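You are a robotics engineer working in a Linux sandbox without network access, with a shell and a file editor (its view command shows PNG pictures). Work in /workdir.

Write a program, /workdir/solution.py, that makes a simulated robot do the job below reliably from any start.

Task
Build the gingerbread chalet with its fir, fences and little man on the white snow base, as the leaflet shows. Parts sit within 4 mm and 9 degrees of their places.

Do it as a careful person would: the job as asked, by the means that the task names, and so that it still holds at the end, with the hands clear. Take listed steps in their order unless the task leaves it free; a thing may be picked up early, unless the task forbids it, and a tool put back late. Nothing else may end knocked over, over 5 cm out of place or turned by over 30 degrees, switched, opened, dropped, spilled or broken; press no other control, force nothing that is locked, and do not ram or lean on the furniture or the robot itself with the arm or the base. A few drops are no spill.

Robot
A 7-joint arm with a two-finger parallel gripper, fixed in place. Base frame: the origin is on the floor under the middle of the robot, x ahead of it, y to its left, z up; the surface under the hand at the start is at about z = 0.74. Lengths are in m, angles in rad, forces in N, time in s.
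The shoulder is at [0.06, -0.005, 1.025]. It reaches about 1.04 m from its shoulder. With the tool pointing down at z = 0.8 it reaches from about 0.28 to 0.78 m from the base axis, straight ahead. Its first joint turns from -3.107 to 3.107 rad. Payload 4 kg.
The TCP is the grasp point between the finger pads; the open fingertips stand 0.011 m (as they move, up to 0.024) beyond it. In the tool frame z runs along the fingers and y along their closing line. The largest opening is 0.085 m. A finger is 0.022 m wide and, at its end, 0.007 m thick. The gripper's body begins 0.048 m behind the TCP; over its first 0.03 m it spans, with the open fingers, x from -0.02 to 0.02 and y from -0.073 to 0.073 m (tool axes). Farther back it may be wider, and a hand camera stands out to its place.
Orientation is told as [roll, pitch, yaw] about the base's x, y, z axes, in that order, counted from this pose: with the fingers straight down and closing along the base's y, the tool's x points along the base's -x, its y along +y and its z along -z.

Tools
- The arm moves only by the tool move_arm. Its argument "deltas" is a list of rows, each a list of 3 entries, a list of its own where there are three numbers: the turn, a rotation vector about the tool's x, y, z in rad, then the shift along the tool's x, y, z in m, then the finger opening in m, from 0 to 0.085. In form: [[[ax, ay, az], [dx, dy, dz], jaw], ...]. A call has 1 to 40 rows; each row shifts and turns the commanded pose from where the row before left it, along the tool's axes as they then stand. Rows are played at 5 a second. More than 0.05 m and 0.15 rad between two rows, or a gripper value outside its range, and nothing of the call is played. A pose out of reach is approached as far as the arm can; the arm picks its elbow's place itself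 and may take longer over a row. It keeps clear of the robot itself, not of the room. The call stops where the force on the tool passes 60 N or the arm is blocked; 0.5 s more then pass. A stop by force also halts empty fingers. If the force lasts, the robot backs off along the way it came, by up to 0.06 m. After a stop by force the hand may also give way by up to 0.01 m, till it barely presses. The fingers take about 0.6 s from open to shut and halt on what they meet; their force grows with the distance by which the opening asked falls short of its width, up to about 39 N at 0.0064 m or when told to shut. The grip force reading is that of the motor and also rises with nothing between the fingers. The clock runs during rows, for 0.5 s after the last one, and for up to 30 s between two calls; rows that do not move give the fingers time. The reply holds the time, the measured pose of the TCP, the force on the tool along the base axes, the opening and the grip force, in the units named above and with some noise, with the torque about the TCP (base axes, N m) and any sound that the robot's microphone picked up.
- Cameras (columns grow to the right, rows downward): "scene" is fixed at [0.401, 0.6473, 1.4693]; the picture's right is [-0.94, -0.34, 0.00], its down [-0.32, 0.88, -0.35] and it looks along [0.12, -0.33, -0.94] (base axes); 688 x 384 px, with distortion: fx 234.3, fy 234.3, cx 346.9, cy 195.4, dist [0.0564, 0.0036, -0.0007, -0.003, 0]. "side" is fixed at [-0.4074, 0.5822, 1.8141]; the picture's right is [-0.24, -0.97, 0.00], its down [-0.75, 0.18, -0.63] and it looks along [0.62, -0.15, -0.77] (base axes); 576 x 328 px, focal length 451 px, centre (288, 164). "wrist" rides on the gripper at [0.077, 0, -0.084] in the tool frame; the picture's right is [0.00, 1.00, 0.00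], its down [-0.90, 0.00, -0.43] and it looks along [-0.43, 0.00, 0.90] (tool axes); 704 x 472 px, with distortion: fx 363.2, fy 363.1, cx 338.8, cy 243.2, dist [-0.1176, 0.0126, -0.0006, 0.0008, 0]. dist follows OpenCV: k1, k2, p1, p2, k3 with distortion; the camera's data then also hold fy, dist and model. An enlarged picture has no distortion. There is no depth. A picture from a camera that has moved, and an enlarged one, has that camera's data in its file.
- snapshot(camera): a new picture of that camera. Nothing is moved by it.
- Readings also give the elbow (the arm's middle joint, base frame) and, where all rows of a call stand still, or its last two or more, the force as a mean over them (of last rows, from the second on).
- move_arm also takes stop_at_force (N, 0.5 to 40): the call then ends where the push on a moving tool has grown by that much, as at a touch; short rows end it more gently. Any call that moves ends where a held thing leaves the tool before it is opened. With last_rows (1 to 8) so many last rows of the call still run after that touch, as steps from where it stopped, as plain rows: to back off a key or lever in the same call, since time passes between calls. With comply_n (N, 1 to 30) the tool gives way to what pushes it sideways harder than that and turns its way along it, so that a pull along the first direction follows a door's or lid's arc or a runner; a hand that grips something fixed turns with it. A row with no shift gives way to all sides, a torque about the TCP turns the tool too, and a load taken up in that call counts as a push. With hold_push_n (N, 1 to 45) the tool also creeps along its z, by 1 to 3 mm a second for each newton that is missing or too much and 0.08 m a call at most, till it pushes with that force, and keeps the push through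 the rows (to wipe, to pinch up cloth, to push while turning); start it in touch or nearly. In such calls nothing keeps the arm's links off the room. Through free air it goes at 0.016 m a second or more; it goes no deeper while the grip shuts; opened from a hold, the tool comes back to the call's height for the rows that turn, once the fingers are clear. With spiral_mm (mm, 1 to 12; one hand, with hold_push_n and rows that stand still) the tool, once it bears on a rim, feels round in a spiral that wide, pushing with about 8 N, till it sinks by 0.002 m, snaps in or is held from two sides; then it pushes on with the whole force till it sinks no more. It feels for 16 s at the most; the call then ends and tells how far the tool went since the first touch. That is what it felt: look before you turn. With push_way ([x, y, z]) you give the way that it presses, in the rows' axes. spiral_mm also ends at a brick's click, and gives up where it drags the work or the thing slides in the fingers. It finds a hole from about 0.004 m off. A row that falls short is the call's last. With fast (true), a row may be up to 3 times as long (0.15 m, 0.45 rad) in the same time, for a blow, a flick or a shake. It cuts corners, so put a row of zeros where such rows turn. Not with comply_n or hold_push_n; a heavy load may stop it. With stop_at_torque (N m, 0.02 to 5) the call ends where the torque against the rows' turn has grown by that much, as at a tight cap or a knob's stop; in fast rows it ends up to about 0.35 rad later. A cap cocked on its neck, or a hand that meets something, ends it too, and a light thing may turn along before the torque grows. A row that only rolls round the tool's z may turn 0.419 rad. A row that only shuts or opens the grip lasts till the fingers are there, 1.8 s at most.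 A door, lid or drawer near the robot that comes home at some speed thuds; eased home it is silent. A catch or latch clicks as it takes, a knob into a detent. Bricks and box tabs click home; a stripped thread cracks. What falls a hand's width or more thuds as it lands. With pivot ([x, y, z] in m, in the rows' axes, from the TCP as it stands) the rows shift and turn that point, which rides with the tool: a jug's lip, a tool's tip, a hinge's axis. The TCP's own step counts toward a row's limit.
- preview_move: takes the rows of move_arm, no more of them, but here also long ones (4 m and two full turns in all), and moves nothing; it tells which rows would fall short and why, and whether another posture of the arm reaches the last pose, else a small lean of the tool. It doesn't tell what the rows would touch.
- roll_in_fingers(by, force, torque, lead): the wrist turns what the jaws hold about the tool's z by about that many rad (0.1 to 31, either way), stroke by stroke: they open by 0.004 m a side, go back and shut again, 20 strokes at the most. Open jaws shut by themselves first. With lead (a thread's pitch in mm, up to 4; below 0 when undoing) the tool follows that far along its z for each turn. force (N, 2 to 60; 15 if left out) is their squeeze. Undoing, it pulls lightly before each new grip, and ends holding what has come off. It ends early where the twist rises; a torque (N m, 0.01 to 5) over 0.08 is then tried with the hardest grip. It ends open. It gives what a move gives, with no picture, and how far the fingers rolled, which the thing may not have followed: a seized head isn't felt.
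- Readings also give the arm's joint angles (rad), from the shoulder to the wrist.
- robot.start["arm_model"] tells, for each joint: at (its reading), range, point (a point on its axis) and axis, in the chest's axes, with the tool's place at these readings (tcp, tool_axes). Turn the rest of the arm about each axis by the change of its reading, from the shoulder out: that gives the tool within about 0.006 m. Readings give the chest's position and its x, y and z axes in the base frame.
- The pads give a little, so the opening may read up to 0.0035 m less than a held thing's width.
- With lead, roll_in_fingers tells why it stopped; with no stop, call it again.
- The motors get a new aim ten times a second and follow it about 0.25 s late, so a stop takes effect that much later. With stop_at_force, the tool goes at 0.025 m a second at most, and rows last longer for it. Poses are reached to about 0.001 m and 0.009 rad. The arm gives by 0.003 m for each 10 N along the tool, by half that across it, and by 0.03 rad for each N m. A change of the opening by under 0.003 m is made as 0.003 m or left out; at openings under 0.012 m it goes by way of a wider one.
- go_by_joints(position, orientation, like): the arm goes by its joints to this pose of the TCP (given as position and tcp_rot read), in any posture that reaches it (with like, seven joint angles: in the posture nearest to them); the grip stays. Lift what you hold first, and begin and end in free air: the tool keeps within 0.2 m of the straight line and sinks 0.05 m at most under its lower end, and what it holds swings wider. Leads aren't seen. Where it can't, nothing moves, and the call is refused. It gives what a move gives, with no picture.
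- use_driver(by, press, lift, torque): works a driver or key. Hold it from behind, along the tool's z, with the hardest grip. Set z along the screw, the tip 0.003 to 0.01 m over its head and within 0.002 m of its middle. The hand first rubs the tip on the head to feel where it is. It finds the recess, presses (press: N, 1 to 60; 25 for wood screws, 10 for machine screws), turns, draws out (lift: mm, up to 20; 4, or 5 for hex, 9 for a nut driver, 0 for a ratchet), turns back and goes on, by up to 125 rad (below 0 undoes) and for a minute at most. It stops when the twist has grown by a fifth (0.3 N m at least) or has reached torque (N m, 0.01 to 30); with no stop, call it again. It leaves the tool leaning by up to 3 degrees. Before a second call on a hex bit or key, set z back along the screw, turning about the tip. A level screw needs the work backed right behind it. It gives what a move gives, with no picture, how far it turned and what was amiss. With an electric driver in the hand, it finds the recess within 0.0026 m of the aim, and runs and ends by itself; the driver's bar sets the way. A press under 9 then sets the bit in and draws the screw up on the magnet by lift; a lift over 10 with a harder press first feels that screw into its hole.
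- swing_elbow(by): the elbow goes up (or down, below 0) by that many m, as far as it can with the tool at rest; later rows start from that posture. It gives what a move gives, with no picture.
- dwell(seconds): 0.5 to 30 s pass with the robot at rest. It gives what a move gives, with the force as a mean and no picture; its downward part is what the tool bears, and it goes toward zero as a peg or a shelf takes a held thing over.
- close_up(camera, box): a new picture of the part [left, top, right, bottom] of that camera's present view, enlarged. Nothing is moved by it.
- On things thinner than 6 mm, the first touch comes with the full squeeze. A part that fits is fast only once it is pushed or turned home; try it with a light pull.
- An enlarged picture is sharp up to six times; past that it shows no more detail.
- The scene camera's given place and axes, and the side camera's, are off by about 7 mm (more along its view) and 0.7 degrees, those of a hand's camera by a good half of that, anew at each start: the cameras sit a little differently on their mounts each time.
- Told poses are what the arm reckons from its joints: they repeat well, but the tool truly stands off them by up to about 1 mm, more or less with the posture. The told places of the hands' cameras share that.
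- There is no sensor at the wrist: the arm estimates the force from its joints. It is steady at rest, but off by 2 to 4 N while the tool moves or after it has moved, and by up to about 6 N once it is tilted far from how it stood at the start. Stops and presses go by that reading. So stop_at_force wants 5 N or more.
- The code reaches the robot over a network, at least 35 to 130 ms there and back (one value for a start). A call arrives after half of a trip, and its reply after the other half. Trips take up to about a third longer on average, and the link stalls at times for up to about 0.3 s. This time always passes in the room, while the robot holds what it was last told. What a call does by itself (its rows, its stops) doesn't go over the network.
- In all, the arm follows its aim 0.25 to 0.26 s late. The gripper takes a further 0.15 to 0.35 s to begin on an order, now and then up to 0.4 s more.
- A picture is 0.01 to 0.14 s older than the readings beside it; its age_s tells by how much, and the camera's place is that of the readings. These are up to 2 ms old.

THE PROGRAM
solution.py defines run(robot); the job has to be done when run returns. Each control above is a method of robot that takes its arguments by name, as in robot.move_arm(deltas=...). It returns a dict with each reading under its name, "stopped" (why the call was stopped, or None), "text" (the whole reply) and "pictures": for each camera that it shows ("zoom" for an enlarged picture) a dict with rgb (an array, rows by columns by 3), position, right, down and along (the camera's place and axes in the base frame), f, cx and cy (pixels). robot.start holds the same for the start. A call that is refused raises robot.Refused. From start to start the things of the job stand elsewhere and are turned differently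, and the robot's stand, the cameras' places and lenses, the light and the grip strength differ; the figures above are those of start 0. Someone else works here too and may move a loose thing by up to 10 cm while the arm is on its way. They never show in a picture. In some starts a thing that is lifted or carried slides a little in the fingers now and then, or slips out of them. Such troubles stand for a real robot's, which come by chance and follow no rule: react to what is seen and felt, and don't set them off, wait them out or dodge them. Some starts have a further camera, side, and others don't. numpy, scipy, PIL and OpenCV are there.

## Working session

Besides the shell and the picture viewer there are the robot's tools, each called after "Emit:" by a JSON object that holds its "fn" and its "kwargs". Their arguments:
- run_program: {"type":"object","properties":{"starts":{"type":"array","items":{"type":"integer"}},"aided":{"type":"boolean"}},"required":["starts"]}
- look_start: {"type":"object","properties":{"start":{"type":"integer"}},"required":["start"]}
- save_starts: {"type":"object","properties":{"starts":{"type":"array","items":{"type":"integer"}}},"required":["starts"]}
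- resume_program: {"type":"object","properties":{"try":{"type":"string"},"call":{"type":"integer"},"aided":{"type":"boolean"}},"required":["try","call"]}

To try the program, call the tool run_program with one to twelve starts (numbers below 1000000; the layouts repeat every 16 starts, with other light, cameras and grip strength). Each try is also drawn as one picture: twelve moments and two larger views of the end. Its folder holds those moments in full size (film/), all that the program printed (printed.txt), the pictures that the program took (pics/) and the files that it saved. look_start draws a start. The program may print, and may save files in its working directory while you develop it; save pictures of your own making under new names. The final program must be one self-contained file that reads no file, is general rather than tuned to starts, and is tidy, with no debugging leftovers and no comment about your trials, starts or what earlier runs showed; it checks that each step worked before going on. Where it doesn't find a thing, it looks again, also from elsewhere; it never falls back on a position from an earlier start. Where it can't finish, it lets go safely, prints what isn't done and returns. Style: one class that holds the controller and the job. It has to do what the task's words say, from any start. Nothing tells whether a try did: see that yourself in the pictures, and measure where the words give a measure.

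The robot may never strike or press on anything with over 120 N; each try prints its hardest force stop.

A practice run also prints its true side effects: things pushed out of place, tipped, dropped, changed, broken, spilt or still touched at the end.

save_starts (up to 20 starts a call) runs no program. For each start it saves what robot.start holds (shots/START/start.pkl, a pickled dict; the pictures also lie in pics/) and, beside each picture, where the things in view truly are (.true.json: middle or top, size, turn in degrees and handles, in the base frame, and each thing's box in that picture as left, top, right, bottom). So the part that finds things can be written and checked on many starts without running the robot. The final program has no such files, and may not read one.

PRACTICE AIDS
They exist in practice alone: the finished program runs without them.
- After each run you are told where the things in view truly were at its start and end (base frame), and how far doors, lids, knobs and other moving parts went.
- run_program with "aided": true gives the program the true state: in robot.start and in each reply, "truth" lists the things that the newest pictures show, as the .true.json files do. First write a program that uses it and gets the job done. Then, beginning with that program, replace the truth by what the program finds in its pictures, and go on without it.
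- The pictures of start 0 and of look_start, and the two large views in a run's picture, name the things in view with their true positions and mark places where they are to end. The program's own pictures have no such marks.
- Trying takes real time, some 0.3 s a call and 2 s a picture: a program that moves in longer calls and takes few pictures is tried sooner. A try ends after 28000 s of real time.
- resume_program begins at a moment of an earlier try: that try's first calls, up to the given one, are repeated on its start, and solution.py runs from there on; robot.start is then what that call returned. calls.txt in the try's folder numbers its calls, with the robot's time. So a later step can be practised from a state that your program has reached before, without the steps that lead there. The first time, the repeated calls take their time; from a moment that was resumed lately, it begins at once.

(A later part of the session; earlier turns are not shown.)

```bash
cd /workdir && ls && ls src runs && wc -l src/*.py && cat src/a_geo.py
```

```text
a.txt
cal14.npy
cal14b.npy
cal_multi.pk
calib0.py
calib1.py
calib2.py
calib3.py
fing1.py
layouts.py
lib0.py
m1.py
m2.py
main.py
meas.py
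mk.py
mont.py
off.py
pics
rect1.py
runs
shots
solution.py
src
src_bak3
start0
t1.py
t2.py
t3.py
t4.py
t5.py
t6.py
tcol.py
tplan.py
truth.py
tspot.py
v
runs:
002_start3
003_start14
004_start14
005_start14
006_start14
007_start14
008_start0
008_start2
008_start7
008_start8
009_start0
010_start0
011_start0
012_start0
013_start0
014_start0
015_start0
016_start0
017_start0
018_start0
019_start0
020_start0
021_start0
022_start0

src:
a_geo.py
b_cls.py
c_job.py
dev.py
exp1.py
exp2.py
  351 src/a_geo.py
  436 src/b_cls.py
  349 src/c_job.py
   87 src/dev.py
    7 src/exp1.py
   18 src/exp2.py
 1248 total
"""Builds the gingerbread chalet on the snow base.

Every thing is modelled as a prism. The prisms' outlines are fitted to the edges in the wrist
camera's pictures, and the same prisms keep the hand clear of what stands around.
Lengths are in mm, angles in rad, and poses are 4 x 4 matrices.
"""
from functools import lru_cache
from itertools import product
from types import SimpleNamespace as Record

import cv2
import numpy as np
from scipy.ndimage import gaussian_filter1d
from scipy.optimize import least_squares
from scipy.spatial.transform import Rotation


# ---------------------------------------------------------------------------------- geometry

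def pose(at=(0, 0, 0), turn=(0, 0, 0)):
    """The pose with this origin and this rotation vector."""
    result = np.eye(4)
    result[:3, :3] = cv2.Rodrigues(np.array(turn, float))[0]
    result[:3, 3] = at
    return result


def frame(x, y, z, at=(0, 0, 0)):
    """The pose with these axes and this origin."""
    result = np.eye(4)
    result[:3] = np.column_stack([x, y, z, at])
    return result


def inverse(a):
    return frame(*a[:3, :3], at=-a[:3, 3] @ a[:3, :3])


def carry(a, points):
    return np.asarray(points) @ a[:3, :3].T + a[:3, 3]


def shifted(a, by):
    return pose(by) @ a


def difference(a, b):
    """The shift and the turn that lead from pose a to pose b, in a's axes."""
    step = inverse(a) @ b
    return np.r_[step[:3, 3], Rotation.from_matrix(step[:3, :3]).as_rotvec()]


def between(a, b, share):
    step = difference(a, b) * share
    return a @ pose(step[:3], step[3:])


def unit(v):
    return v / (np.linalg.norm(v, axis=-1, keepdims=True) + 1e-12)


def dot(a, b):
    return (a * b).sum(-1)


def rectangle(width, height, x=0.0, y=0.0):
    return [(x + i * width / 2, y + j * height / 2) for i, j in ((-1, -1), (1, -1), (1, 1), (-1, 1))]


def arc(x, y, radius, first, last, count):
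    angles = np.radians(np.linspace(first, last, count))
    return [(x + radius * np.cos(a), y + radius * np.sin(a)) for a in angles]


def mirrored(half):
    """A whole outline from its right half."""
    return list(half) + [(-x, y) for x, y in half[::-1] if x > 1e-6]


def prism(loops, low, high, bevel=0.0, spacing=2.0):
    """An outline in x and y (the first loop, less the others), drawn out along z.

    It holds samples of its edges, each with its direction and the normals of its two faces.
    """
    loops = [np.array(loop, float) for loop in loops]
    starts, ends, samples = [], [], []
    for k, loop in enumerate(loops):
        depth = sum(cv2.pointPolygonTest(np.float32(other), tuple(loop[0]), False) > 0
                    for j, other in enumerate(loops) if j != k)
        if (cv2.contourArea(np.float32(loop), True) > 0) == bool(depth % 2):
            loop = loop[::-1]
        starts.append(loop)
        ends.append(np.roll(loop, -1, 0))
        sides = np.c_[ends[-1] - loop, np.zeros(len(loop))]
        normals = unit(np.cross(sides, (0, 0, 1)))
        for corner, side, normal, before in zip(loop, sides, normals, np.roll(normals, 1, 0)):
            edges = [((*corner, z), side, (0, 0, cap)) for z, cap in ((low, -1), (high, 1))]
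            if np.cross(before, normal)[2] > 0:
                edges.append(((*corner, low), np.array([0, 0, high - low]), before))
            for start, along, other in edges:
                count = max(1, round(np.linalg.norm(along) / spacing))
                share = (np.arange(count)[:, None] + 0.5) / count
                facts = np.r_[unit(along), normal, other, k > 0 and other[2] == 1]
                samples.append(np.c_[start + share * along, np.tile(facts, (count, 1))])
    starts, samples = np.vstack(starts), np.vstack(samples)
    corners = np.vstack([np.c_[starts, np.full(len(starts), z)] for z in (low, high)])
    return Record(loops=loops, starts=starts, sides=np.vstack(ends) - starts, bevel=bevel, corners=corners,
                  low=corners.min(0), high=corners.max(0), middle=(corners.min(0) + corners.max(0)) / 2,
                  points=samples[:, :3], along=samples[:, 3:6], faces=(samples[:, 6:9], samples[:, 9:12]),
                  hole_rim=samples[:, 12] > 0, cloud=np.vstack([samples[:, :3], corners]))


def covers(shape, points):
    """Which of the points lie within the prism's outline."""
    offset = points[:, None, :2] - shape.starts
    crossing = (offset[..., 1] < 0) != (offset[..., 1] < shape.sides[:, 1])
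    left = offset[..., 0] * shape.sides[:, 1] < offset[..., 1] * shape.sides[:, 0]
    return (crossing & (left == (shape.sides[:, 1] > 0))).sum(1) % 2 == 1


def nearest(shape, points, limit):
    """The least distance of the points from the prism (below 0 inside), up to the limit."""
    points = points[((points > shape.low - limit) & (points < shape.high + limit)).all(1)]
    if not len(points):
        return limit
    offset = points[:, None, :2] - shape.starts
    share = np.clip(dot(offset, shape.sides) / dot(shape.sides, shape.sides), 0, 1)
    across = np.linalg.norm(offset - share[..., None] * shape.sides, axis=2).min(1)
    across[covers(shape, points)] *= -1
    along = np.maximum(shape.low[2] - points[:, 2], points[:, 2] - shape.high[2])
    outside = np.hypot(np.maximum(across, 0), np.maximum(along, 0))
    return min(limit, (outside + np.minimum(np.maximum(across, along), 0)).min())


def clearance(movers, others, limit=12.0):
    """The least distance between two groups of bodies, up to the limit."""
    for bodies, targets in ((movers, others), (others, movers)):
        cloud = np.vstack([carry(body.pose, body.shape.cloud) for body in bodies])
        corners = np.vstack([carry(body.pose, body.shape.corners) for body in targets])
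        cloud = cloud[((cloud > corners.min(0) - limit) & (cloud < corners.max(0) + limit)).all(1)]
        for body in targets:
            limit = nearest(body.shape, carry(inverse(body.pose), cloud), limit)
            if limit <= 0:
                return limit
    return limit


def first_hits(bodies, eye, rays):
    """For each ray from the eye, the number of the first body that it meets (or -1), and how far off."""
    which, distance = np.full(len(rays), -1), np.full(len(rays), np.inf)
    for k, body in enumerate(bodies):
        shape, origin = body.shape, carry(inverse(body.pose), eye)
        local = rays @ body.pose[:3, :3] + 1e-9
        bounds = np.stack([(shape.low - origin) / local, (shape.high - origin) / local])
        enter, leave = bounds.min(0), bounds.max(0)
        near = np.flatnonzero((enter.max(1) < leave.min(1)) & (leave.min(1) > 0))
        if not len(near):
            continue
        way, enter, leave = local[near], enter[near, 2], leave[near, 2]
        offset = shape.starts - origin[:2]
        slant = way[:, :1] * shape.sides[:, 1] - way[:, 1:2] * shape.sides[:, 0] + 1e-12
        far = (offset[:, 0] * shape.sides[:, 1] - offset[:, 1] * shape.sides[:, 0]) / slant
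        share = (offset[:, 0] * way[:, 1:2] - offset[:, 1] * way[:, :1]) / slant
        met = (share >= 0) & (share <= 1) & (far > np.maximum(enter, 0)[:, None]) & (far < leave[:, None])
        far = np.where(met, far, np.inf).min(1)
        far = np.where((enter > 0) & covers(shape, origin + enter[:, None] * way), enter, far)
        nearer = far < distance[near]
        which[near[nearer]], distance[near[nearer]] = k, far[nearer]
    return which, distance


def project(view, points):
    """Pixel coordinates of points in a camera's view."""
    local = carry(inverse(view.pose), points)
    flat = local[..., :2] / np.maximum(local[..., 2:], 1.0)
    radius = np.minimum(dot(flat, flat), 4.0)[..., None]
    return view.centre + view.focal * flat * (1 + view.bend[0] * radius + view.bend[1] * radius ** 2)


def in_picture(view, pixels, margin=1):
    return ((pixels >= margin) & (pixels <= view.size - 1 - margin)).all(-1)


def sample(image, pixels):
    return cv2.remap(image, pixels.astype(np.float32), None, cv2.INTER_LINEAR, borderMode=cv2.BORDER_REPLICATE)


# ----------------------------------------------------------------------------------- the kit
# A flat part's own axes: x across it, y up from the middle of its foot, z out of its front.
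# The base's and the board's axes: z up from the middle of the top, the front towards -y.

UP = np.array([0.0, 0.0, 1.0])
UPRIGHT = pose(turn=(np.pi / 2, 0, 0))
ABOUT_FACE = pose(turn=(0, np.pi, 0))
TABLE_HEIGHT, BOARD_THICKNESS, BASE_THICKNESS, SLOT_DEPTH, RAIL_HEIGHT = 740.0, 12.0, 26.0, 12.0, 8.0
GABLE_HEIGHT, ROOF_WIDTH, CANDY_RADIUS = 107.0, 78.0, 6.5

COLOURS = dict(ginger=(140, 78, 42), man=(165, 112, 55), board=(165, 135, 100), rail=(150, 116, 82),
               cream=(175, 152, 112), green=(72, 110, 55), chocolate=(65, 42, 32), candy=(180, 115, 115),
               snow=(183, 185, 189), slot=(30, 45, 65), marble=(172, 170, 168))

FIR_SIDE = [(15, 0), (15, 16), (30.6, 16), (19, 37), (25.5, 37), (14.1, 58), (19.6, 58)]
PICKETS = [corner for x in (21, 7) for corner in
           ((x + 5.4, 30.3), (x + 5.4, 35.8), (x, 41.3), (x - 5.4, 35.8), (x - 5.4, 30.3))]
OUTLINES = dict(
    gable=[mirrored([(45, 0), (45, 62), (30, 77), (35.3, 82), (36.8, 87), (29.3, 94), (24.6, 92.6),
                     (19.4, 87.6), (0, GABLE_HEIGHT)])],
    wall=[rectangle(68, 58, y=29)],
    door=[mirrored([(14, 0)] + arc(0, 40, 14, 0, 90, 7))],
    roof=[rectangle(116, ROOF_WIDTH, y=39), rectangle(13, 19, -40, 43), rectangle(13, 19, 40, 43)],
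    lower_fir=[mirrored(FIR_SIDE + [(10.2, 76), (4.4, 76), (4.4, 43)])],
    upper_fir=[mirrored([(4.4, 44), (4.4, 0)] + FIR_SIDE + [(0, 94)])],
    fence=[mirrored([(28, 0), (28, 30.3)] + PICKETS)],
    man=[mirrored([(15, 0), (15, 16), (17, 19), (9.6, 37.7), (10.3, 42.2), (21, 39.3), (24, 42.4), (23, 47)]
                  + arc(0, 60.5, 10.3, -56, 90, 7))],
)
SHAPES = {kind: prism(loops, -half, half, bevel=0.85) for kind, loops in OUTLINES.items()
          for half in [5 if kind in ("gable", "wall") else 4]}
SHAPES["candy"] = prism([arc(0, 0, CANDY_RADIUS, 0, 337.5, 16)], -55, 55, spacing=4)

CROSS = [(78 + x, 35 + y) for x, y in mirrored([(4.4, -15.4), (4.4, -4.4), (15.4, -4.4), (15.4, 4.4),
                                                (4.4, 4.4), (4.4, 15.4)])]
BASE_RIM = [corner for k, (x, y) in enumerate(((1, 1), (-1, 1), (-1, -1), (1, -1)))
            for corner in arc(100 * x, 70 * y, 20, 90 * k, 90 * k + 90, 5)]
BASE = prism([BASE_RIM, rectangle(90.8, 90.8, -30, 30), rectangle(69.2, 69.2, -30, 30), CROSS,
              rectangle(28.8, 8.8, -30, -23.5), rectangle(56.8, 8.8, -78, -70), rectangle(56.8, 8.8, 18, -70),
              rectangle(30.8, 8.8, 78, -50)], -BASE_THICKNESS, 0, bevel=1.0)
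SLOT_FLOOR = prism([rectangle(220, 156)], -SLOT_DEPTH, -0.3, spacing=30)
BOARD = prism([rectangle(780, 300)], -BOARD_THICKNESS, 0, bevel=1.0, spacing=8)
TABLE = prism([rectangle(3000, 3000)], TABLE_HEIGHT - 50, TABLE_HEIGHT, spacing=3000)
LEAFLET_ROOM = prism([[(152, -12), (700, -12), (700, 268), (264, 268)]], -400, 330, spacing=10)
SIDEWAYS = frame((0, 1, 0), (0, 0, 1), (1, 0, 0))


def in_slot(x, y, heading=0.0):
    return pose((x, y, -SLOT_DEPTH), (0, 0, heading)) @ UPRIGHT


def on_slope(heading):
    ridge = pose((-30, 30, GABLE_HEIGHT - SLOT_DEPTH), (0, 0, heading))
    return ridge @ pose(turn=(np.pi / 4, 0, 0)) @ pose((0, -ROOF_WIDTH - 1, 4))


ON_RIDGE = pose((-30, 30, GABLE_HEIGHT - SLOT_DEPTH + 11)) @ UPRIGHT

# The leaflet's steps: the kind of part, its colour, its stands on the board, its places on the base.
STEPS = (
    ("gable", "ginger", ((-200, 40), (-200, 95)), (in_slot(-30, 70), in_slot(-30, -10))),
    ("wall", "ginger", ((-200, -15), (-200, -70)), (in_slot(-70, 30, -np.pi / 2), in_slot(10, 30, np.pi / 2))),
    ("door", "chocolate", ((300, 70),), (in_slot(-30, -23.5),)),
    ("roof", "ginger", ((-320, 20), (-320, 80)), (on_slope(-np.pi / 2), on_slope(np.pi / 2))),
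    ("candy", "candy", ((-320, -50),), (ON_RIDGE,)),
    ("lower_fir", "green", ((185, 40),), (in_slot(78, 35),)),
    ("upper_fir", "green", ((185, 95),), (in_slot(78, 35, np.pi / 2),)),
    ("fence", "cream", ((300, -40), (300, 15)), (in_slot(-78, -70), in_slot(18, -70))),
    ("man", "man", ((185, -45),), (in_slot(78, -50),)),
)
TWO_FACED = ("gable", "wall", "candy", "lower_fir", "upper_fir")

# Grips by the faces: a cost, the spot (x, y) between the pads, how far past it the fingertips may reach.
FACE_GRIPS = dict(
    gable=((0, (0, 80), (18, 12)),),
    wall=((0, (0, 44), (16, 10)),),
    roof=((0, (0, 50), (10, 0)),),
    lower_fir=((0, (0, 54), (16, 10, 4)),),
    upper_fir=((0, (0, 84), (5, 3)), (0.3, (-18, 50), (12, 4)), (0.3, (18, 50), (12, 4))),
    fence=((0, (0, 30), (10, 7, 4)),),
    man=((0, (0, 48), (14, 8)),),
)
# Grips by the side edges: a cost, the spot (y, z), the width there, how far past it the fingertips may reach.
EDGE_GRIPS = dict(
    door=((0, (34, 4), 28, (10, 6, 3)), (0.2, (34, 7), 28, (10, 6, 3))),
    fence=((0.3, (29, 0), 56, (9, 6, 3)),),
)
BACK_OFF, HOVER, TAKING_ROOM, LEAVING_ROOM = 55.0, 20.0, 14.0, 9.0


def gate(height, corner=(0, 0, 0), tilt=0.0, lean=0.0, wall=1, faces=(1, -1), beside=0.0, room=1.2):
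    """A tight spot on a part's way down, met at this height over its seat, and passed with one corner ahead.

    The part is tilted in its plane and leant out of it, so that the corner dips in with some room; it is then
    drawn against the walls and set upright. The end wall lies outward of the corner (wall 1) or inward (-1).
    The part may lean towards the given faces, and is kept beside its line by the given distance.
    """
    return Record(height=height, corner=np.array(corner, float), tilt=tilt, lean=lean, wall=wall, faces=faces,
                  beside=beside, room=room)


GATES = dict(
    gable=[gate(SLOT_DEPTH, (45, 0, 5), 0.04, 0.26)],
    wall=[gate(88), gate(72), gate(SLOT_DEPTH, (0, 0, 5), lean=0.26)],
    door=[gate(SLOT_DEPTH, (14, 0, 4), 0.12, 0.3, faces=(1,))],
    roof=[gate(11.5, beside=-1.2)],
    candy=[],
    lower_fir=[gate(SLOT_DEPTH, (15, 0, 4), 0.11, 0.3)],
    upper_fir=[gate(76, (4.4, 0, 0), 0.28, wall=-1, beside=3), gate(32, (0, 44, 4), lean=0.28),
               gate(SLOT_DEPTH, (15, 0, 0), 0.06)],
    fence=[gate(SLOT_DEPTH, (28, 0, 4), 0.06, 0.3)],
    man=[gate(SLOT_DEPTH, (15, 0, 4), 0.11, 0.3)],
)


# ---------------------------------------------------------------------------------- the hand

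TOOL_DOWN = np.diag([-1.0, 1.0, -1.0])
WIDEST, PAD_LENGTH, PAD_WIDTH = 85.0, 37.5, 22.0
LENGTHWISE = frame((1, 0, 0), (0, 0, 1), (0, -1, 0))
HAND_BODY = (
    (prism([mirrored([(20, -48), (40, -80), (40, -93)])], -20, 20, spacing=4), SIDEWAYS),
    (prism([arc(0, 0, 40, 0, 330, 12)], -250, -92, spacing=8), np.eye(4)),
    (prism([arc(0, 0, 52, 0, 315, 8)], -360, -250, spacing=12), np.eye(4)),
    (prism([[(35, -128), (35, -115), (62, -100), (58, -90), (88, -76), (100, -104)]], -15, 15, spacing=4),
     LENGTHWISE),
    (prism([rectangle(47, 100, x=58.5)], -172, -132, spacing=6), np.eye(4)),
    (prism([rectangle(23, 32, x=-43.5)], -126, -80, spacing=4), np.eye(4)),
)


def fingertip(gap):
    """How far the fingertips stand beyond the TCP at this opening."""
    return np.sqrt(57.1 ** 2 - (gap / 2 - 4.9) ** 2) - 32


def pad_corner(tilt):
    """How much lower than the middle of its tip a pad reaches when it is tilted in its plane."""
    return max(7.5 * abs(np.sin(tilt)), 11 * abs(np.sin(tilt)) - 3.5 * np.cos(tilt))


@lru_cache(maxsize=None)
def finger_shapes(gap):
    """The pads, the fingers' backs and their linkages at this opening, with their poses in the tool's axes."""
    half, tip, shut = gap / 2, fingertip(gap), 1 - gap / WIDEST
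    out, back = 62 - 7 * shut, -88 + 26 * shut
    pad = prism([mirrored([(7.5, tip), (11, tip - 3.5), (11, tip - PAD_LENGTH)])], half, half + 7)
    finger = prism([[(half + 7, tip - 6), (half + 13, tip - 10), (half + 14, tip - 38), (half + 7, tip - 38)]], -8, 8)
    linkage = prism([[(half + 1.5, tip - 39), (half + 14, tip - 37), (half + 30, tip - 43), (half + 34, tip - 52),
                      (out + 8, back), (out, back - 9), (8, -90), (8, -72)]], -20, 20, spacing=3)
    return [(shape, pose(turn=(0, 0, turn)) @ axes) for turn in (0, np.pi)
            for shape, axes in ((pad, LENGTHWISE), (finger, SIDEWAYS), (linkage, SIDEWAYS))]


def solid(shape, where, colour=None):
    return Record(shape=shape, pose=where, colour=colour)


def hand(tool, gap, whole=True):
    """The hand's bodies at this pose and opening; only the fingers and the palm unless whole."""
    shapes = finger_shapes(int(round(gap))) + list(HAND_BODY if whole else HAND_BODY[:1])
    return [solid(shape, tool @ where) for shape, where in shapes]
```

```bash
cd /workdir && cat src/b_cls.py
```

```text
# ----------------------------------------------------------------------------------- the job

class ChaletBuilder:
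    """Looks, plans and moves: takes the parts from their stands and builds the chalet."""

    def __init__(self, robot):
        self.robot = robot
        self.read(robot.start)
        self.aim, self.jaw = self.tool, min(self.gap, WIDEST)
        self.wrist = self.view_of(robot.start["pictures"]["wrist"])
        self.mount = inverse(self.tool) @ self.wrist.pose
        model, chest = robot.start["arm_model"], 1000 * np.array(robot.start["chest position"])
        self.arm = Record(rest=np.array(model["at"]), limits=np.array(model["range"]),
                          points=1000 * np.array(model["point"]) + chest, axes=unit(np.array(model["axis"])),
                          tool=frame(*model["tool_axes"], at=1000 * np.array(model["tcp"]) + chest))
        self.table = solid(TABLE, np.eye(4), "marble")
        self.board = self.base = self.held = None
        self.adrift = True
        self.rails, self.parts = [], []
        self.random = np.random.default_rng(0)

    # ------------------------------------------------------------------------------ the arm

    def read(self, reply):
        turn = Rotation.from_euler("xyz", reply["tcp_rot"]).as_matrix() @ TOOL_DOWN
        self.tool = frame(*turn.T, at=1000 * np.array(reply["position"]))
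        self.gap, self.squeeze = 1000 * reply["finger_gap"], reply["finger_force"]
        self.joints = np.array(reply["joint angles"])
        self.force = np.array(reply["ft_force"])
        self.stopped = reply.get("stopped")

    def chain(self, joints):
        """The tool's pose and each joint's point and axis at these joint angles."""
        arm, total, points, axes = self.arm, np.eye(4), [], []
        for point, axis, angle in zip(arm.points, arm.axes, joints - arm.rest):
            points.append(carry(total, point))
            axes.append(total[:3, :3] @ axis)
            step = pose(turn=axis * angle)
            step[:3, 3] = point - step[:3, :3] @ point
            total = total @ step
        return total @ arm.tool, np.array(points), np.array(axes)

    def posture(self, tool):
        """Joint angles, elbow up, that reach this pose with some room to spare, or None."""
        wrist = tool[:3, 3] - 310 * tool[:3, 2] - self.arm.points[1]
        if np.linalg.norm(wrist) > 733:
            return None
        bearing, heading = np.arctan2(wrist[1], wrist[0]), np.arctan2(-tool[0, 1], tool[1, 1])
        joints = np.array([bearing, 0.6, 0, 1.3, 0, 1.2, (heading - bearing) % (2 * np.pi) - np.pi])
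        free = [0, 1, 3, 4, 5, 6]
        for _ in range(30):
            now, points, axes = self.chain(joints)
            error = np.r_[tool[:3, 3] - now[:3, 3], 300 * now[:3, :3] @ difference(now, tool)[3:]]
            if np.linalg.norm(error) < 0.3:
                joints[6] = (joints[6] + np.pi) % (2 * np.pi) - np.pi
                room = np.minimum(joints - self.arm.limits[:, 0], self.arm.limits[:, 1] - joints)
                return joints if room.min() > 0.08 and joints[5] > 0.15 else None
            slope = np.r_[np.cross(axes, now[:3, 3] - points).T, 300 * axes.T][:, free]
            step = slope.T @ np.linalg.solve(slope @ slope.T + 10 * np.eye(6), error)
            joints[free] += step * min(1, 0.5 / abs(step).max())
        return None

    def follow(self, path, jaw=None, step=35.0, rest=0, **options):
        """Moves through the poses in straight lines. Tells whether it got to the end without a stop."""
        self.jaw = self.jaw if jaw is None else min(jaw, WIDEST)
        rows = []
        for target in path:
            start, whole = self.aim, difference(self.aim, target)
            count = int(max(np.linalg.norm(whole[:3]) / step, np.linalg.norm(whole[3:]) / 0.13)) + 1
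            for k in range(count):
                ahead = between(start, target, (k + 1) / count)
                change, self.aim = difference(self.aim, ahead), ahead
                rows.append([change[3:].tolist(), (change[:3] / 1000).tolist(), self.jaw / 1000])
        rows += [[[0, 0, 0], [0, 0, 0], self.jaw / 1000]] * rest
        for first in range(0, len(rows), 40):
            self.read(self.robot.move_arm(deltas=rows[first:first + 40], **options))
            if self.stopped:
                break
        miss = difference(self.aim, self.tool)
        arrived = not self.stopped and np.linalg.norm(miss[:3]) < 4 and np.linalg.norm(miss[3:]) < 0.03
        if not arrived:
            self.aim, self.adrift = self.tool, True
        return arrived

    def set_jaw(self, jaw):
        self.follow([], jaw, rest=1)

    def settle(self, target, within):
        """Corrects the aim at a pose while the tool reads farther off it than allowed."""
        for _ in range(4):
            miss = self.tool[:3, 3] - target[:3, 3]
            if np.abs(miss).max() <= within:
                break
            self.aim = shifted(self.aim, 0.7 * miss)
            if not self.follow([target]):
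                return False
        return True

    def load(self, tool, gap=None):
        """The bodies that move with the tool at this pose."""
        bodies = hand(tool, self.gap if gap is None else gap)
        if self.held:
            bodies.append(solid(self.held.shape, tool @ inverse(self.held.grip)))
        return bodies

    def aloft(self, tool, height):
        """The pose over this one at which all of the load is above the height, drawn in till it is in reach."""
        lowest = min(carry(body.pose, body.shape.corners)[:, 2].min() for body in self.load(tool, 0))
        tool = shifted(tool, UP * max(0.0, height - lowest))
        inward = unit((self.arm.points[1] - tool[:3, 3]) * (1, 1, 0))
        for pull in range(0, 120, 10):
            joints = self.posture(shifted(tool, inward * pull))
            if joints is not None:
                return shifted(tool, inward * pull), joints
        return tool, None

    def travel(self, target, jaw=None):
        """Goes to a pose over the top of all things. Tells whether it got there."""
        things = self.obstacles()
        near = difference(self.aim, target)
        if np.linalg.norm(near[:3]) < 150 and np.linalg.norm(near[3:]) < 0.4 and not self.adrift:
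            gaps = (self.gap, self.gap if jaw is None else jaw)
            if all(clearance(self.load(between(self.aim, target, share), gap), things) > 8
                   for share in np.linspace(0.1, 1, 7) for gap in gaps):
                return self.follow([target], jaw)
        top = max([TABLE_HEIGHT + 120] + [carry(part.pose, part.shape.corners)[:, 2].max()
                                           for part in self.parts if part is not self.held])
        for extra in (25, 50, 80, 120, 170):
            (start, first), (end, last) = self.aloft(self.aim, top + extra), self.aloft(target, top + extra)
            if last is None:
                return False
            first = self.joints if first is None else first
            count = int(np.abs(last - first).max() / 0.12) + 2
            arch = [self.chain(first + (last - first) * k / count)[0] for k in range(1, count)]
            if all(clearance(self.load(tool), things, 20) >= 15 for tool in arch[::2]):
                break
        if not self.follow([start], step=25):
            return False
        if self.adrift:
            self.straighten(start, first)
        if not self.follow(arch + [end], jaw):
            return False
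        self.straighten(end, self.joints)
        return self.follow([target], step=25, stop_at_force=25)

    def straighten(self, tool, joints):
        """Takes up a pose in the posture nearest to these joint angles; the aim is then known exactly again."""
        angles = Rotation.from_matrix(tool[:3, :3] @ TOOL_DOWN).as_euler("xyz")
        try:
            self.read(self.robot.go_by_joints(position=(tool[:3, 3] / 1000).tolist(), orientation=angles.tolist(),
                                              like=joints.tolist()))
        except self.robot.Refused:
            return
        self.aim, self.adrift = (self.tool, True) if self.stopped else (tool, False)

    def withdraw(self):
        """Takes the open hand well above everything."""
        self.follow([self.aloft(self.aim, TABLE_HEIGHT + 280)[0]], step=25)
        self.set_jaw(WIDEST)

    # ---------------------------------------------------------------------------- the scene

    def scene(self):
        """All bodies that a camera may see, as far as they are known."""
        bodies = [self.table] + [body for body in (self.board, self.base) if body] + self.rails
        if self.base:
            bodies.append(solid(SLOT_FLOOR, self.base.pose, "slot"))
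        return bodies + [part for part in self.parts if not part.lost]

    def obstacles(self, without=None):
        bodies = [body for body in self.scene() if body is not without and body is not self.held]
        return bodies + ([solid(LEAFLET_ROOM, self.board.pose @ SIDEWAYS)] if self.board else [])

    def relocate(self, body, where):
        """Gives a body a new pose; the parts built on the base go with it."""
        if body is self.base:
            motion = where @ inverse(body.pose)
            for part in self.parts:
                if part.place is not None:
                    part.pose = motion @ part.pose
        body.pose = where

    def lay_out(self):
        """Expects each part in its stand on the board."""
        self.rails, self.parts = [], []
        for kind, colour, stands, _ in STEPS:
            shape = SHAPES[kind]
            for x, y in stands:
                stand = self.board.pose @ pose((x, y, 0))
                if kind == "candy":
                    cradle = prism([rectangle(10, 24)], 0, 12, spacing=5)
                    self.rails += [solid(cradle, stand @ pose((side, 0, 0)), "rail") for side in (-35, 35)]
                    stand = stand @ pose((0, 0, 14.5), (0, 0, np.pi / 2))
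                else:
                    foot = 2 * shape.corners[shape.corners[:, 1] < 1, 0].max()
                    rail = prism([rectangle(min(foot, 104), 8)], 0, RAIL_HEIGHT, spacing=5)
                    self.rails += [solid(rail, stand @ pose((0, side * (shape.high[2] + 4.5), 0)), "rail")
                                   for side in (-1, 1)]
                self.parts.append(Record(kind=kind, shape=shape, colour=colour, stand=stand @ UPRIGHT,
                                         pose=stand @ UPRIGHT, grip=None, place=None, lost=False))

    # -------------------------------------------------------------------------------- seeing

    @staticmethod
    def view_of(picture, where=None):
        if where is None:
            where = frame(picture["right"], picture["down"], picture["along"], 1000 * np.array(picture["position"]))
            where[:3, :3] = Rotation.from_matrix(where[:3, :3]).as_matrix()
        rgb = np.asarray(picture["rgb"], np.float32)
        return Record(pose=where, focal=picture["f"], centre=np.array([picture["cx"], picture["cy"]]) - 0.5,
                      bend=picture.get("dist", (0, 0)), size=np.array(rgb.shape[1::-1]), hand=[],
                      light=cv2.GaussianBlur(rgb, (0, 0), 0.7) + 12)

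    def look(self, points=None):
        """A picture from the wrist camera, enlarged to these points."""
        self.wrist.pose = self.tool @ self.mount
        low, high = np.zeros(2), self.wrist.size - 1.0
        if points is not None:
            pixels = project(self.wrist, points)
            half = np.maximum(np.ptp(np.clip(pixels, low, high), axis=0) / 2 + 10, high / 10)
            middle = (np.clip(pixels, low, high).min(0) + np.clip(pixels, low, high).max(0)) / 2
            low, high = np.maximum(middle - half, low), np.minimum(middle + half, high)
        reply = self.robot.close_up(camera="wrist", box=[int(v) for v in (*low, *high)])
        view = self.view_of(reply["pictures"]["zoom"], self.wrist.pose)
        view.tool, view.hand = self.tool, hand(self.tool, self.gap, whole=False)
        return view

    def edges(self, body, view, reach):
        """The points of a body's outline that a view shows, and how well the picture's edges beside each suit it."""
        shape, turn, eye = body.shape, body.pose[:3, :3], view.pose[:3, 3]
        points = carry(body.pose, shape.points)
        rays = unit(points - eye)
        side, cap = (normals @ turn.T for normals in shape.faces)
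        outline = np.where(shape.hole_rim, dot(cap, rays) < 0, dot(side, rays) * dot(cap, rays) < 0)
        along = shape.along @ turn.T
        outward = np.cross(along, rays)
        keep = outline & in_picture(view, project(view, points), 6) & (np.linalg.norm(outward, axis=1) > 0.2)
        points, along, outward, side, cap = points[keep], along[keep], unit(outward[keep]), side[keep], cap[keep]
        rim = shape.hole_rim[keep]
        outward[dot(outward, side + cap * ~rim[:, None]) < 0] *= -1
        depth = np.linalg.norm(points - eye, axis=1)

        sink = UP * -4.5 * (body is self.held)  # a held part may stand higher in a slot than is thought
        bodies = [solid(other.shape, shifted(other.pose, sink), other.colour)
                  for other in self.scene() if other is not body]
        bodies = [body] + bodies + view.hand
        probes = np.vstack([points + outward * by for by in (-0.8, 0.05, 1.0)])
        which, far = (found.reshape(3, -1) for found in first_hits(bodies, eye, unit(probes - eye)))
        tones = np.array([COLOURS[other.colour or body.colour] for other in bodies]) + 12.0
        contrast = 2 * (tones[0] - tones[which[2]]) / (tones[0] + tones[which[2]])
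        weights = contrast - 0.93 * contrast.mean(1, keepdims=True)
        keep = (which[0] == 0) & (far[1:] > depth - 1).all(0) & contrast.any(1)
        if not keep.any():
            return None
        expected = dot(weights, contrast)[keep, None]
        inset = shape.bevel * ~rim * np.minimum(abs(dot(outward, side)), abs(dot(outward, cap)))
        points, along, outward = (points - outward * inset[:, None])[keep], along[keep], outward[keep]

        pixel = np.median(depth[keep]) / view.focal
        blur = max(1.2 * pixel, reach / 14, 0.12)
        offsets = np.linspace(-reach - 3 * blur, reach + 3 * blur, 121)
        line = points[:, None] + offsets[:, None] * outward[:, None]
        light = sum(sample(view.light, project(view, line + by * along[:, None])) for by in (-0.6, 0, 0.6))
        width = blur / (offsets[1] - offsets[0])
        sides = np.clip(np.arange(121) + np.rint([[-2.5 * width], [2.5 * width]]).astype(int), 0, 120)
        level = gaussian_filter1d(light, width / 2, axis=1)[:, sides].mean(1)
        change = -2.9 * width * gaussian_filter1d(light, width, axis=1, order=1) / level
        plain = np.linalg.norm(change - 0.6 * change.mean(2, keepdims=True), axis=2) / 0.17
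        strength = np.where(expected > 0.03, dot(change, weights[keep, None]) / expected, plain)
        return Record(points=points, outward=outward, strength=strength, span=np.full(len(points), offsets[-1]),
                      blur=np.full(len(points), blur))

    def fit(self, body, views, spread, reach, pivot=(0, 0, 0)):
        """Moves a body till its outline lies on the views' edges; gives the share of the outline that does.

        The spread tells how far off it may be along and about its own axes, the reach how far its edges may be.
        """
        spread, expected, support = np.maximum(spread, 1e-5), body.pose @ pose(pivot), 0.0
        for stage, span in enumerate([reach] + [span for span in (4.0, 2.0, 1.2) if span < reach]):
            found = [edges for edges in (self.edges(body, view, span) for view in views) if edges]
            if sum(len(edges.points) for edges in found) < 8:
                return 0.0
            edges = Record(**{name: np.concatenate([vars(e)[name] for e in found]) for name in vars(found[0])})
            axes, rows = body.pose @ pose(pivot), np.arange(len(edges.points))
            outward = edges.outward @ axes[:3, :3]
            outward[abs(outward) < 0.12] = 0
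            slope = np.c_[outward, np.cross(carry(inverse(axes), edges.points), outward)]
            leverage = dot(slope @ np.linalg.inv(slope.T @ slope + np.diag(0.3 / spread ** 2)), slope)
            say = np.clip(leverage, 1e-4, 0.15)
            offsets = np.linspace(-1, 1, 121) * edges.span[:, None]
            strength, drift, step = edges.strength, difference(expected, axes), np.zeros(6)
            if stage == 0:
                step = spread * self.best_guess(strength, 60 * slope * spread / edges.span[:, None], say)
            before, after = np.roll(strength, 1, 1), np.roll(strength, -1, 1)
            peaks = (strength > 0.25) & (strength >= before) & (strength > after)
            bend = np.where(peaks, 2 * strength - before - after, 1.0)
            offsets = offsets + peaks * (after - before) / (2 * bend) * edges.span[:, None] / 60
            for slack in np.geomspace(span / 4, max(span / 10, 0.15), 6):
                slack = np.maximum(slack, 0.7 * edges.blur)[:, None]
                miss = offsets - (slope @ step)[:, None]
                merit = peaks * np.minimum(strength / 0.6, 1) * np.exp(-0.5 * (miss / slack) ** 2)
                best = merit.argmax(1)
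                weighted = slope.T * merit[rows, best] / (2 * slack[:, 0]) ** 2
                step = np.linalg.solve(weighted @ slope + np.diag(spread ** -2.0),
                                       weighted @ offsets[rows, best] - drift / spread ** 2)
            self.relocate(body, axes @ pose(step[:3], step[3:]) @ inverse(pose(pivot)))
            miss = abs(offsets - (slope @ step)[:, None])
            support = np.average((peaks & (miss < np.maximum(0.45, 1.2 * edges.blur)[:, None])).any(1), weights=say)
        return support

    def best_guess(self, strength, slope, say):
        """Tries motions at random and gives the one that puts the outline's points on the strongest edges."""
        merit, best = gaussian_filter1d(np.clip(strength, 0, 0.8), 2.0, axis=1), np.zeros(6)
        for kept in (0.0, 0.4, 0.6, 0.7):
            guesses = self.random.normal(size=(1500, 6)) * self.random.uniform(0.2, 1.4, (1500, 1))
            guesses = np.vstack([best, np.where(self.random.random(guesses.shape) < kept, best, guesses)])
            columns = np.clip(np.rint(60 + guesses @ slope.T).astype(int), 0, 120)
            best = guesses[np.argmax(merit[np.arange(len(slope)), columns] @ say / say.sum()
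                                     - 0.007 * dot(guesses, guesses))]
        return best

    @staticmethod
    def from_above(view, image, height, corner, size, cell):
        """An image of a view as a map of the level plane at this height, and where the map is in the view."""
        x, y = np.meshgrid(corner[0] + cell * np.arange(size[0]), corner[1] + cell * np.arange(size[1]))
        points = np.dstack([x, y, np.full(x.shape, height)])
        pixels = project(view, points)
        return sample(image, pixels), in_picture(view, pixels) & (carry(inverse(view.pose), points)[..., 2] > 50)

    @staticmethod
    def match(chart, corner, cell, layers, headings):
        """The best place and heading on a map for a pattern of weighted outlines: (merit, x, y, heading)."""
        radius = int(max(np.hypot(*np.vstack(loops).T).max() for loops, _ in layers) / cell) + 2
        best = (-np.inf,)
        for heading in headings:
            pattern = np.zeros((2 * radius + 1,) * 2, np.float32)
            for loops, weight in layers:
                mask = np.zeros(pattern.shape, np.uint8)
                turned = [np.array(loop) @ pose(turn=(0, 0, heading))[:2, :2].T for loop in loops]
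                cv2.fillPoly(mask, [np.int32(16 * (loop / cell + radius)) for loop in turned], 255, cv2.LINE_AA, 4)
                pattern += weight * (mask / mask.sum(dtype=np.float32))
            merit = cv2.filter2D(np.float32(chart), -1, pattern, borderType=cv2.BORDER_CONSTANT)
            _, top, _, (column, row) = cv2.minMaxLoc(merit)
            best = max(best, (top, corner[0] + cell * column, corner[1] + cell * row, heading))
        return best

    def spot_base(self, view):
        """Where a view shows the base's pattern of dark slots in white: (merit, pose)."""
        corner, cell, height = (100, -700), 4.0, TABLE_HEIGHT + BOARD_THICKNESS + BASE_THICKNESS
        red, seen = self.from_above(view, np.log(view.light[..., 0]), height, corner, (225, 375), cell)
        around = cv2.morphologyEx(red, cv2.MORPH_CLOSE, np.ones((7, 7), np.uint8))
        chart = np.clip(around - red, 0, 1) * seen
        merit, x, y, heading = self.match(chart, corner, cell, ((BASE.loops[1:], 1), (BASE.loops, -2)),
                                          np.radians(np.arange(0, 360, 4)))
        return merit, pose((x, y, height), (0, 0, heading))

    def spot_board(self, views):
        """Where the views show the tan board round the base, its back away from the robot."""
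        corner, cell, total, count = self.base.pose[:2, 3] - 600, 4.0, 0, 1e-6
        height = self.base.pose[2, 3] - BASE_THICKNESS
        for view in views:
            tan = np.log(view.light[..., 0] / view.light[..., 2])
            white = np.median(sample(tan, project(view, carry(self.base.pose, SLOT_FLOOR.points))[None]))
            chart, seen = self.from_above(view, np.clip((tan - white) / 0.15 - 1.5, -1, 1), height,
                                          corner, (300, 300), cell)
            total, count = total + chart * seen, count + seen
        rims = [rectangle(780 + grow, 300 + grow) for grow in (-60, 0, 50)]
        _, x, y, heading = self.match(total / count, corner, cell, ((rims[:2], 1), (rims[1:], -1)),
                                      np.radians(np.arange(0, 180, 1.0)))
        if np.dot((x, y), (-np.sin(heading), np.cos(heading))) < 0:
            heading += np.pi
        return pose((x, y, height), (0, 0, heading))

    def vantage(self, point, distance, heading=0.0, lean=0.0):
        """A free tool pose from which the camera looks at a point, or None.

        The heading counts from the camera's being on the hand's far side, the lean from looking straight down.
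        """
        bearing = np.arctan2(point[1], point[0])
        for turn, further in product((0, 0.4, -0.4, 0.8, -0.8, 1.3, -1.3), (0, 50)):
            camera = pose(point, (0, 0, bearing + heading + turn + np.pi / 2)) @ pose(turn=(np.pi + lean, 0, 0))
            tool = camera @ pose((0, 0, -distance - further), (0, 0, np.pi)) @ inverse(self.mount)
            if self.posture(tool) is not None and clearance(self.load(tool, WIDEST), self.obstacles(), 20) >= 20:
                return tool
        return None

    def look_at(self, point, distance, heading=0.0, lean=0.0, points=None):
        """Goes to where the camera sees a point and takes a picture; None where it can't get there."""
        tool = self.vantage(point, distance, heading, lean)
        if tool is None or not self.travel(tool, None if self.held else WIDEST):
            return None
        return self.look(points)

    def survey(self):
        """Finds the base and the board, and how the wrist camera sits on its mount."""
        views = [self.view_of(picture) for picture in self.robot.start["pictures"].values()]
        self.withdraw()
        for _, where in sorted((self.spot_base(view) for view in views), key=lambda found: -found[0]):
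            self.base = solid(BASE, where, "snow")
            view = self.look_at(where[:3, 3], 420)
            if view:
                merit, self.base.pose = self.spot_base(view)
                if self.fit(self.base, [view], (5, 5, 4, 0.004, 0.004, 0.04), 14) > 0.5:
                    break
        else:
            return False
        self.board = solid(BOARD, self.spot_board([view] + views[:1]), "board")
        self.lay_out()
        self.calibrate()
        self.board.pose[2, 3] = self.base.pose[2, 3] - BASE_THICKNESS
        views = [self.look_at(carry(self.board.pose, (x, -10, 0)), 340) for x in (250, -250)]
        if self.fit(self.board, [view for view in views if view], (8, 8, 0.3, 0, 0, 0.02), 25) < 0.4:
            return False
        self.lay_out()
        return True

    def calibrate(self):
        """Sees the base from several sides and finds the camera's mount that makes the views agree."""
        sights = []
        for heading, lean in ((-1.5, -0.1), (-1.5, 0.55), (0, 0.55), (0, -0.1), (1.5, -0.1), (1.5, 0.55)):
            view = self.look_at(self.base.pose[:3, 3], 235, heading, lean, carry(self.base.pose, BASE.corners))
            if view and self.fit(self.base, [view], (5, 5, 4, 0.01, 0.01, 0.015), 16) > 0.5:
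                sights.append((view.tool, inverse(view.pose) @ self.base.pose))
        mount, base = self.mount, self.base.pose
        heading = np.arctan2(base[1, 0], base[0, 0])

        def poses(x):
            return mount @ pose(x[:3], x[3:6] / 200), pose(base[:3, 3] + x[6:9], (0, 0, heading + x[9] / 200))

        def misses(x):
            trial, where = poses(x)
            return np.concatenate([difference(where, tool @ trial @ seen) * (1, 1, 1, 150, 150, 150)
                                   for tool, seen in sights] + [x[:3] / 12, x[3:6] / 5, x[6:] / 100])

        self.mount, self.base.pose = poses(least_squares(misses, np.zeros(10), loss="soft_l1", f_scale=0.6).x)
```

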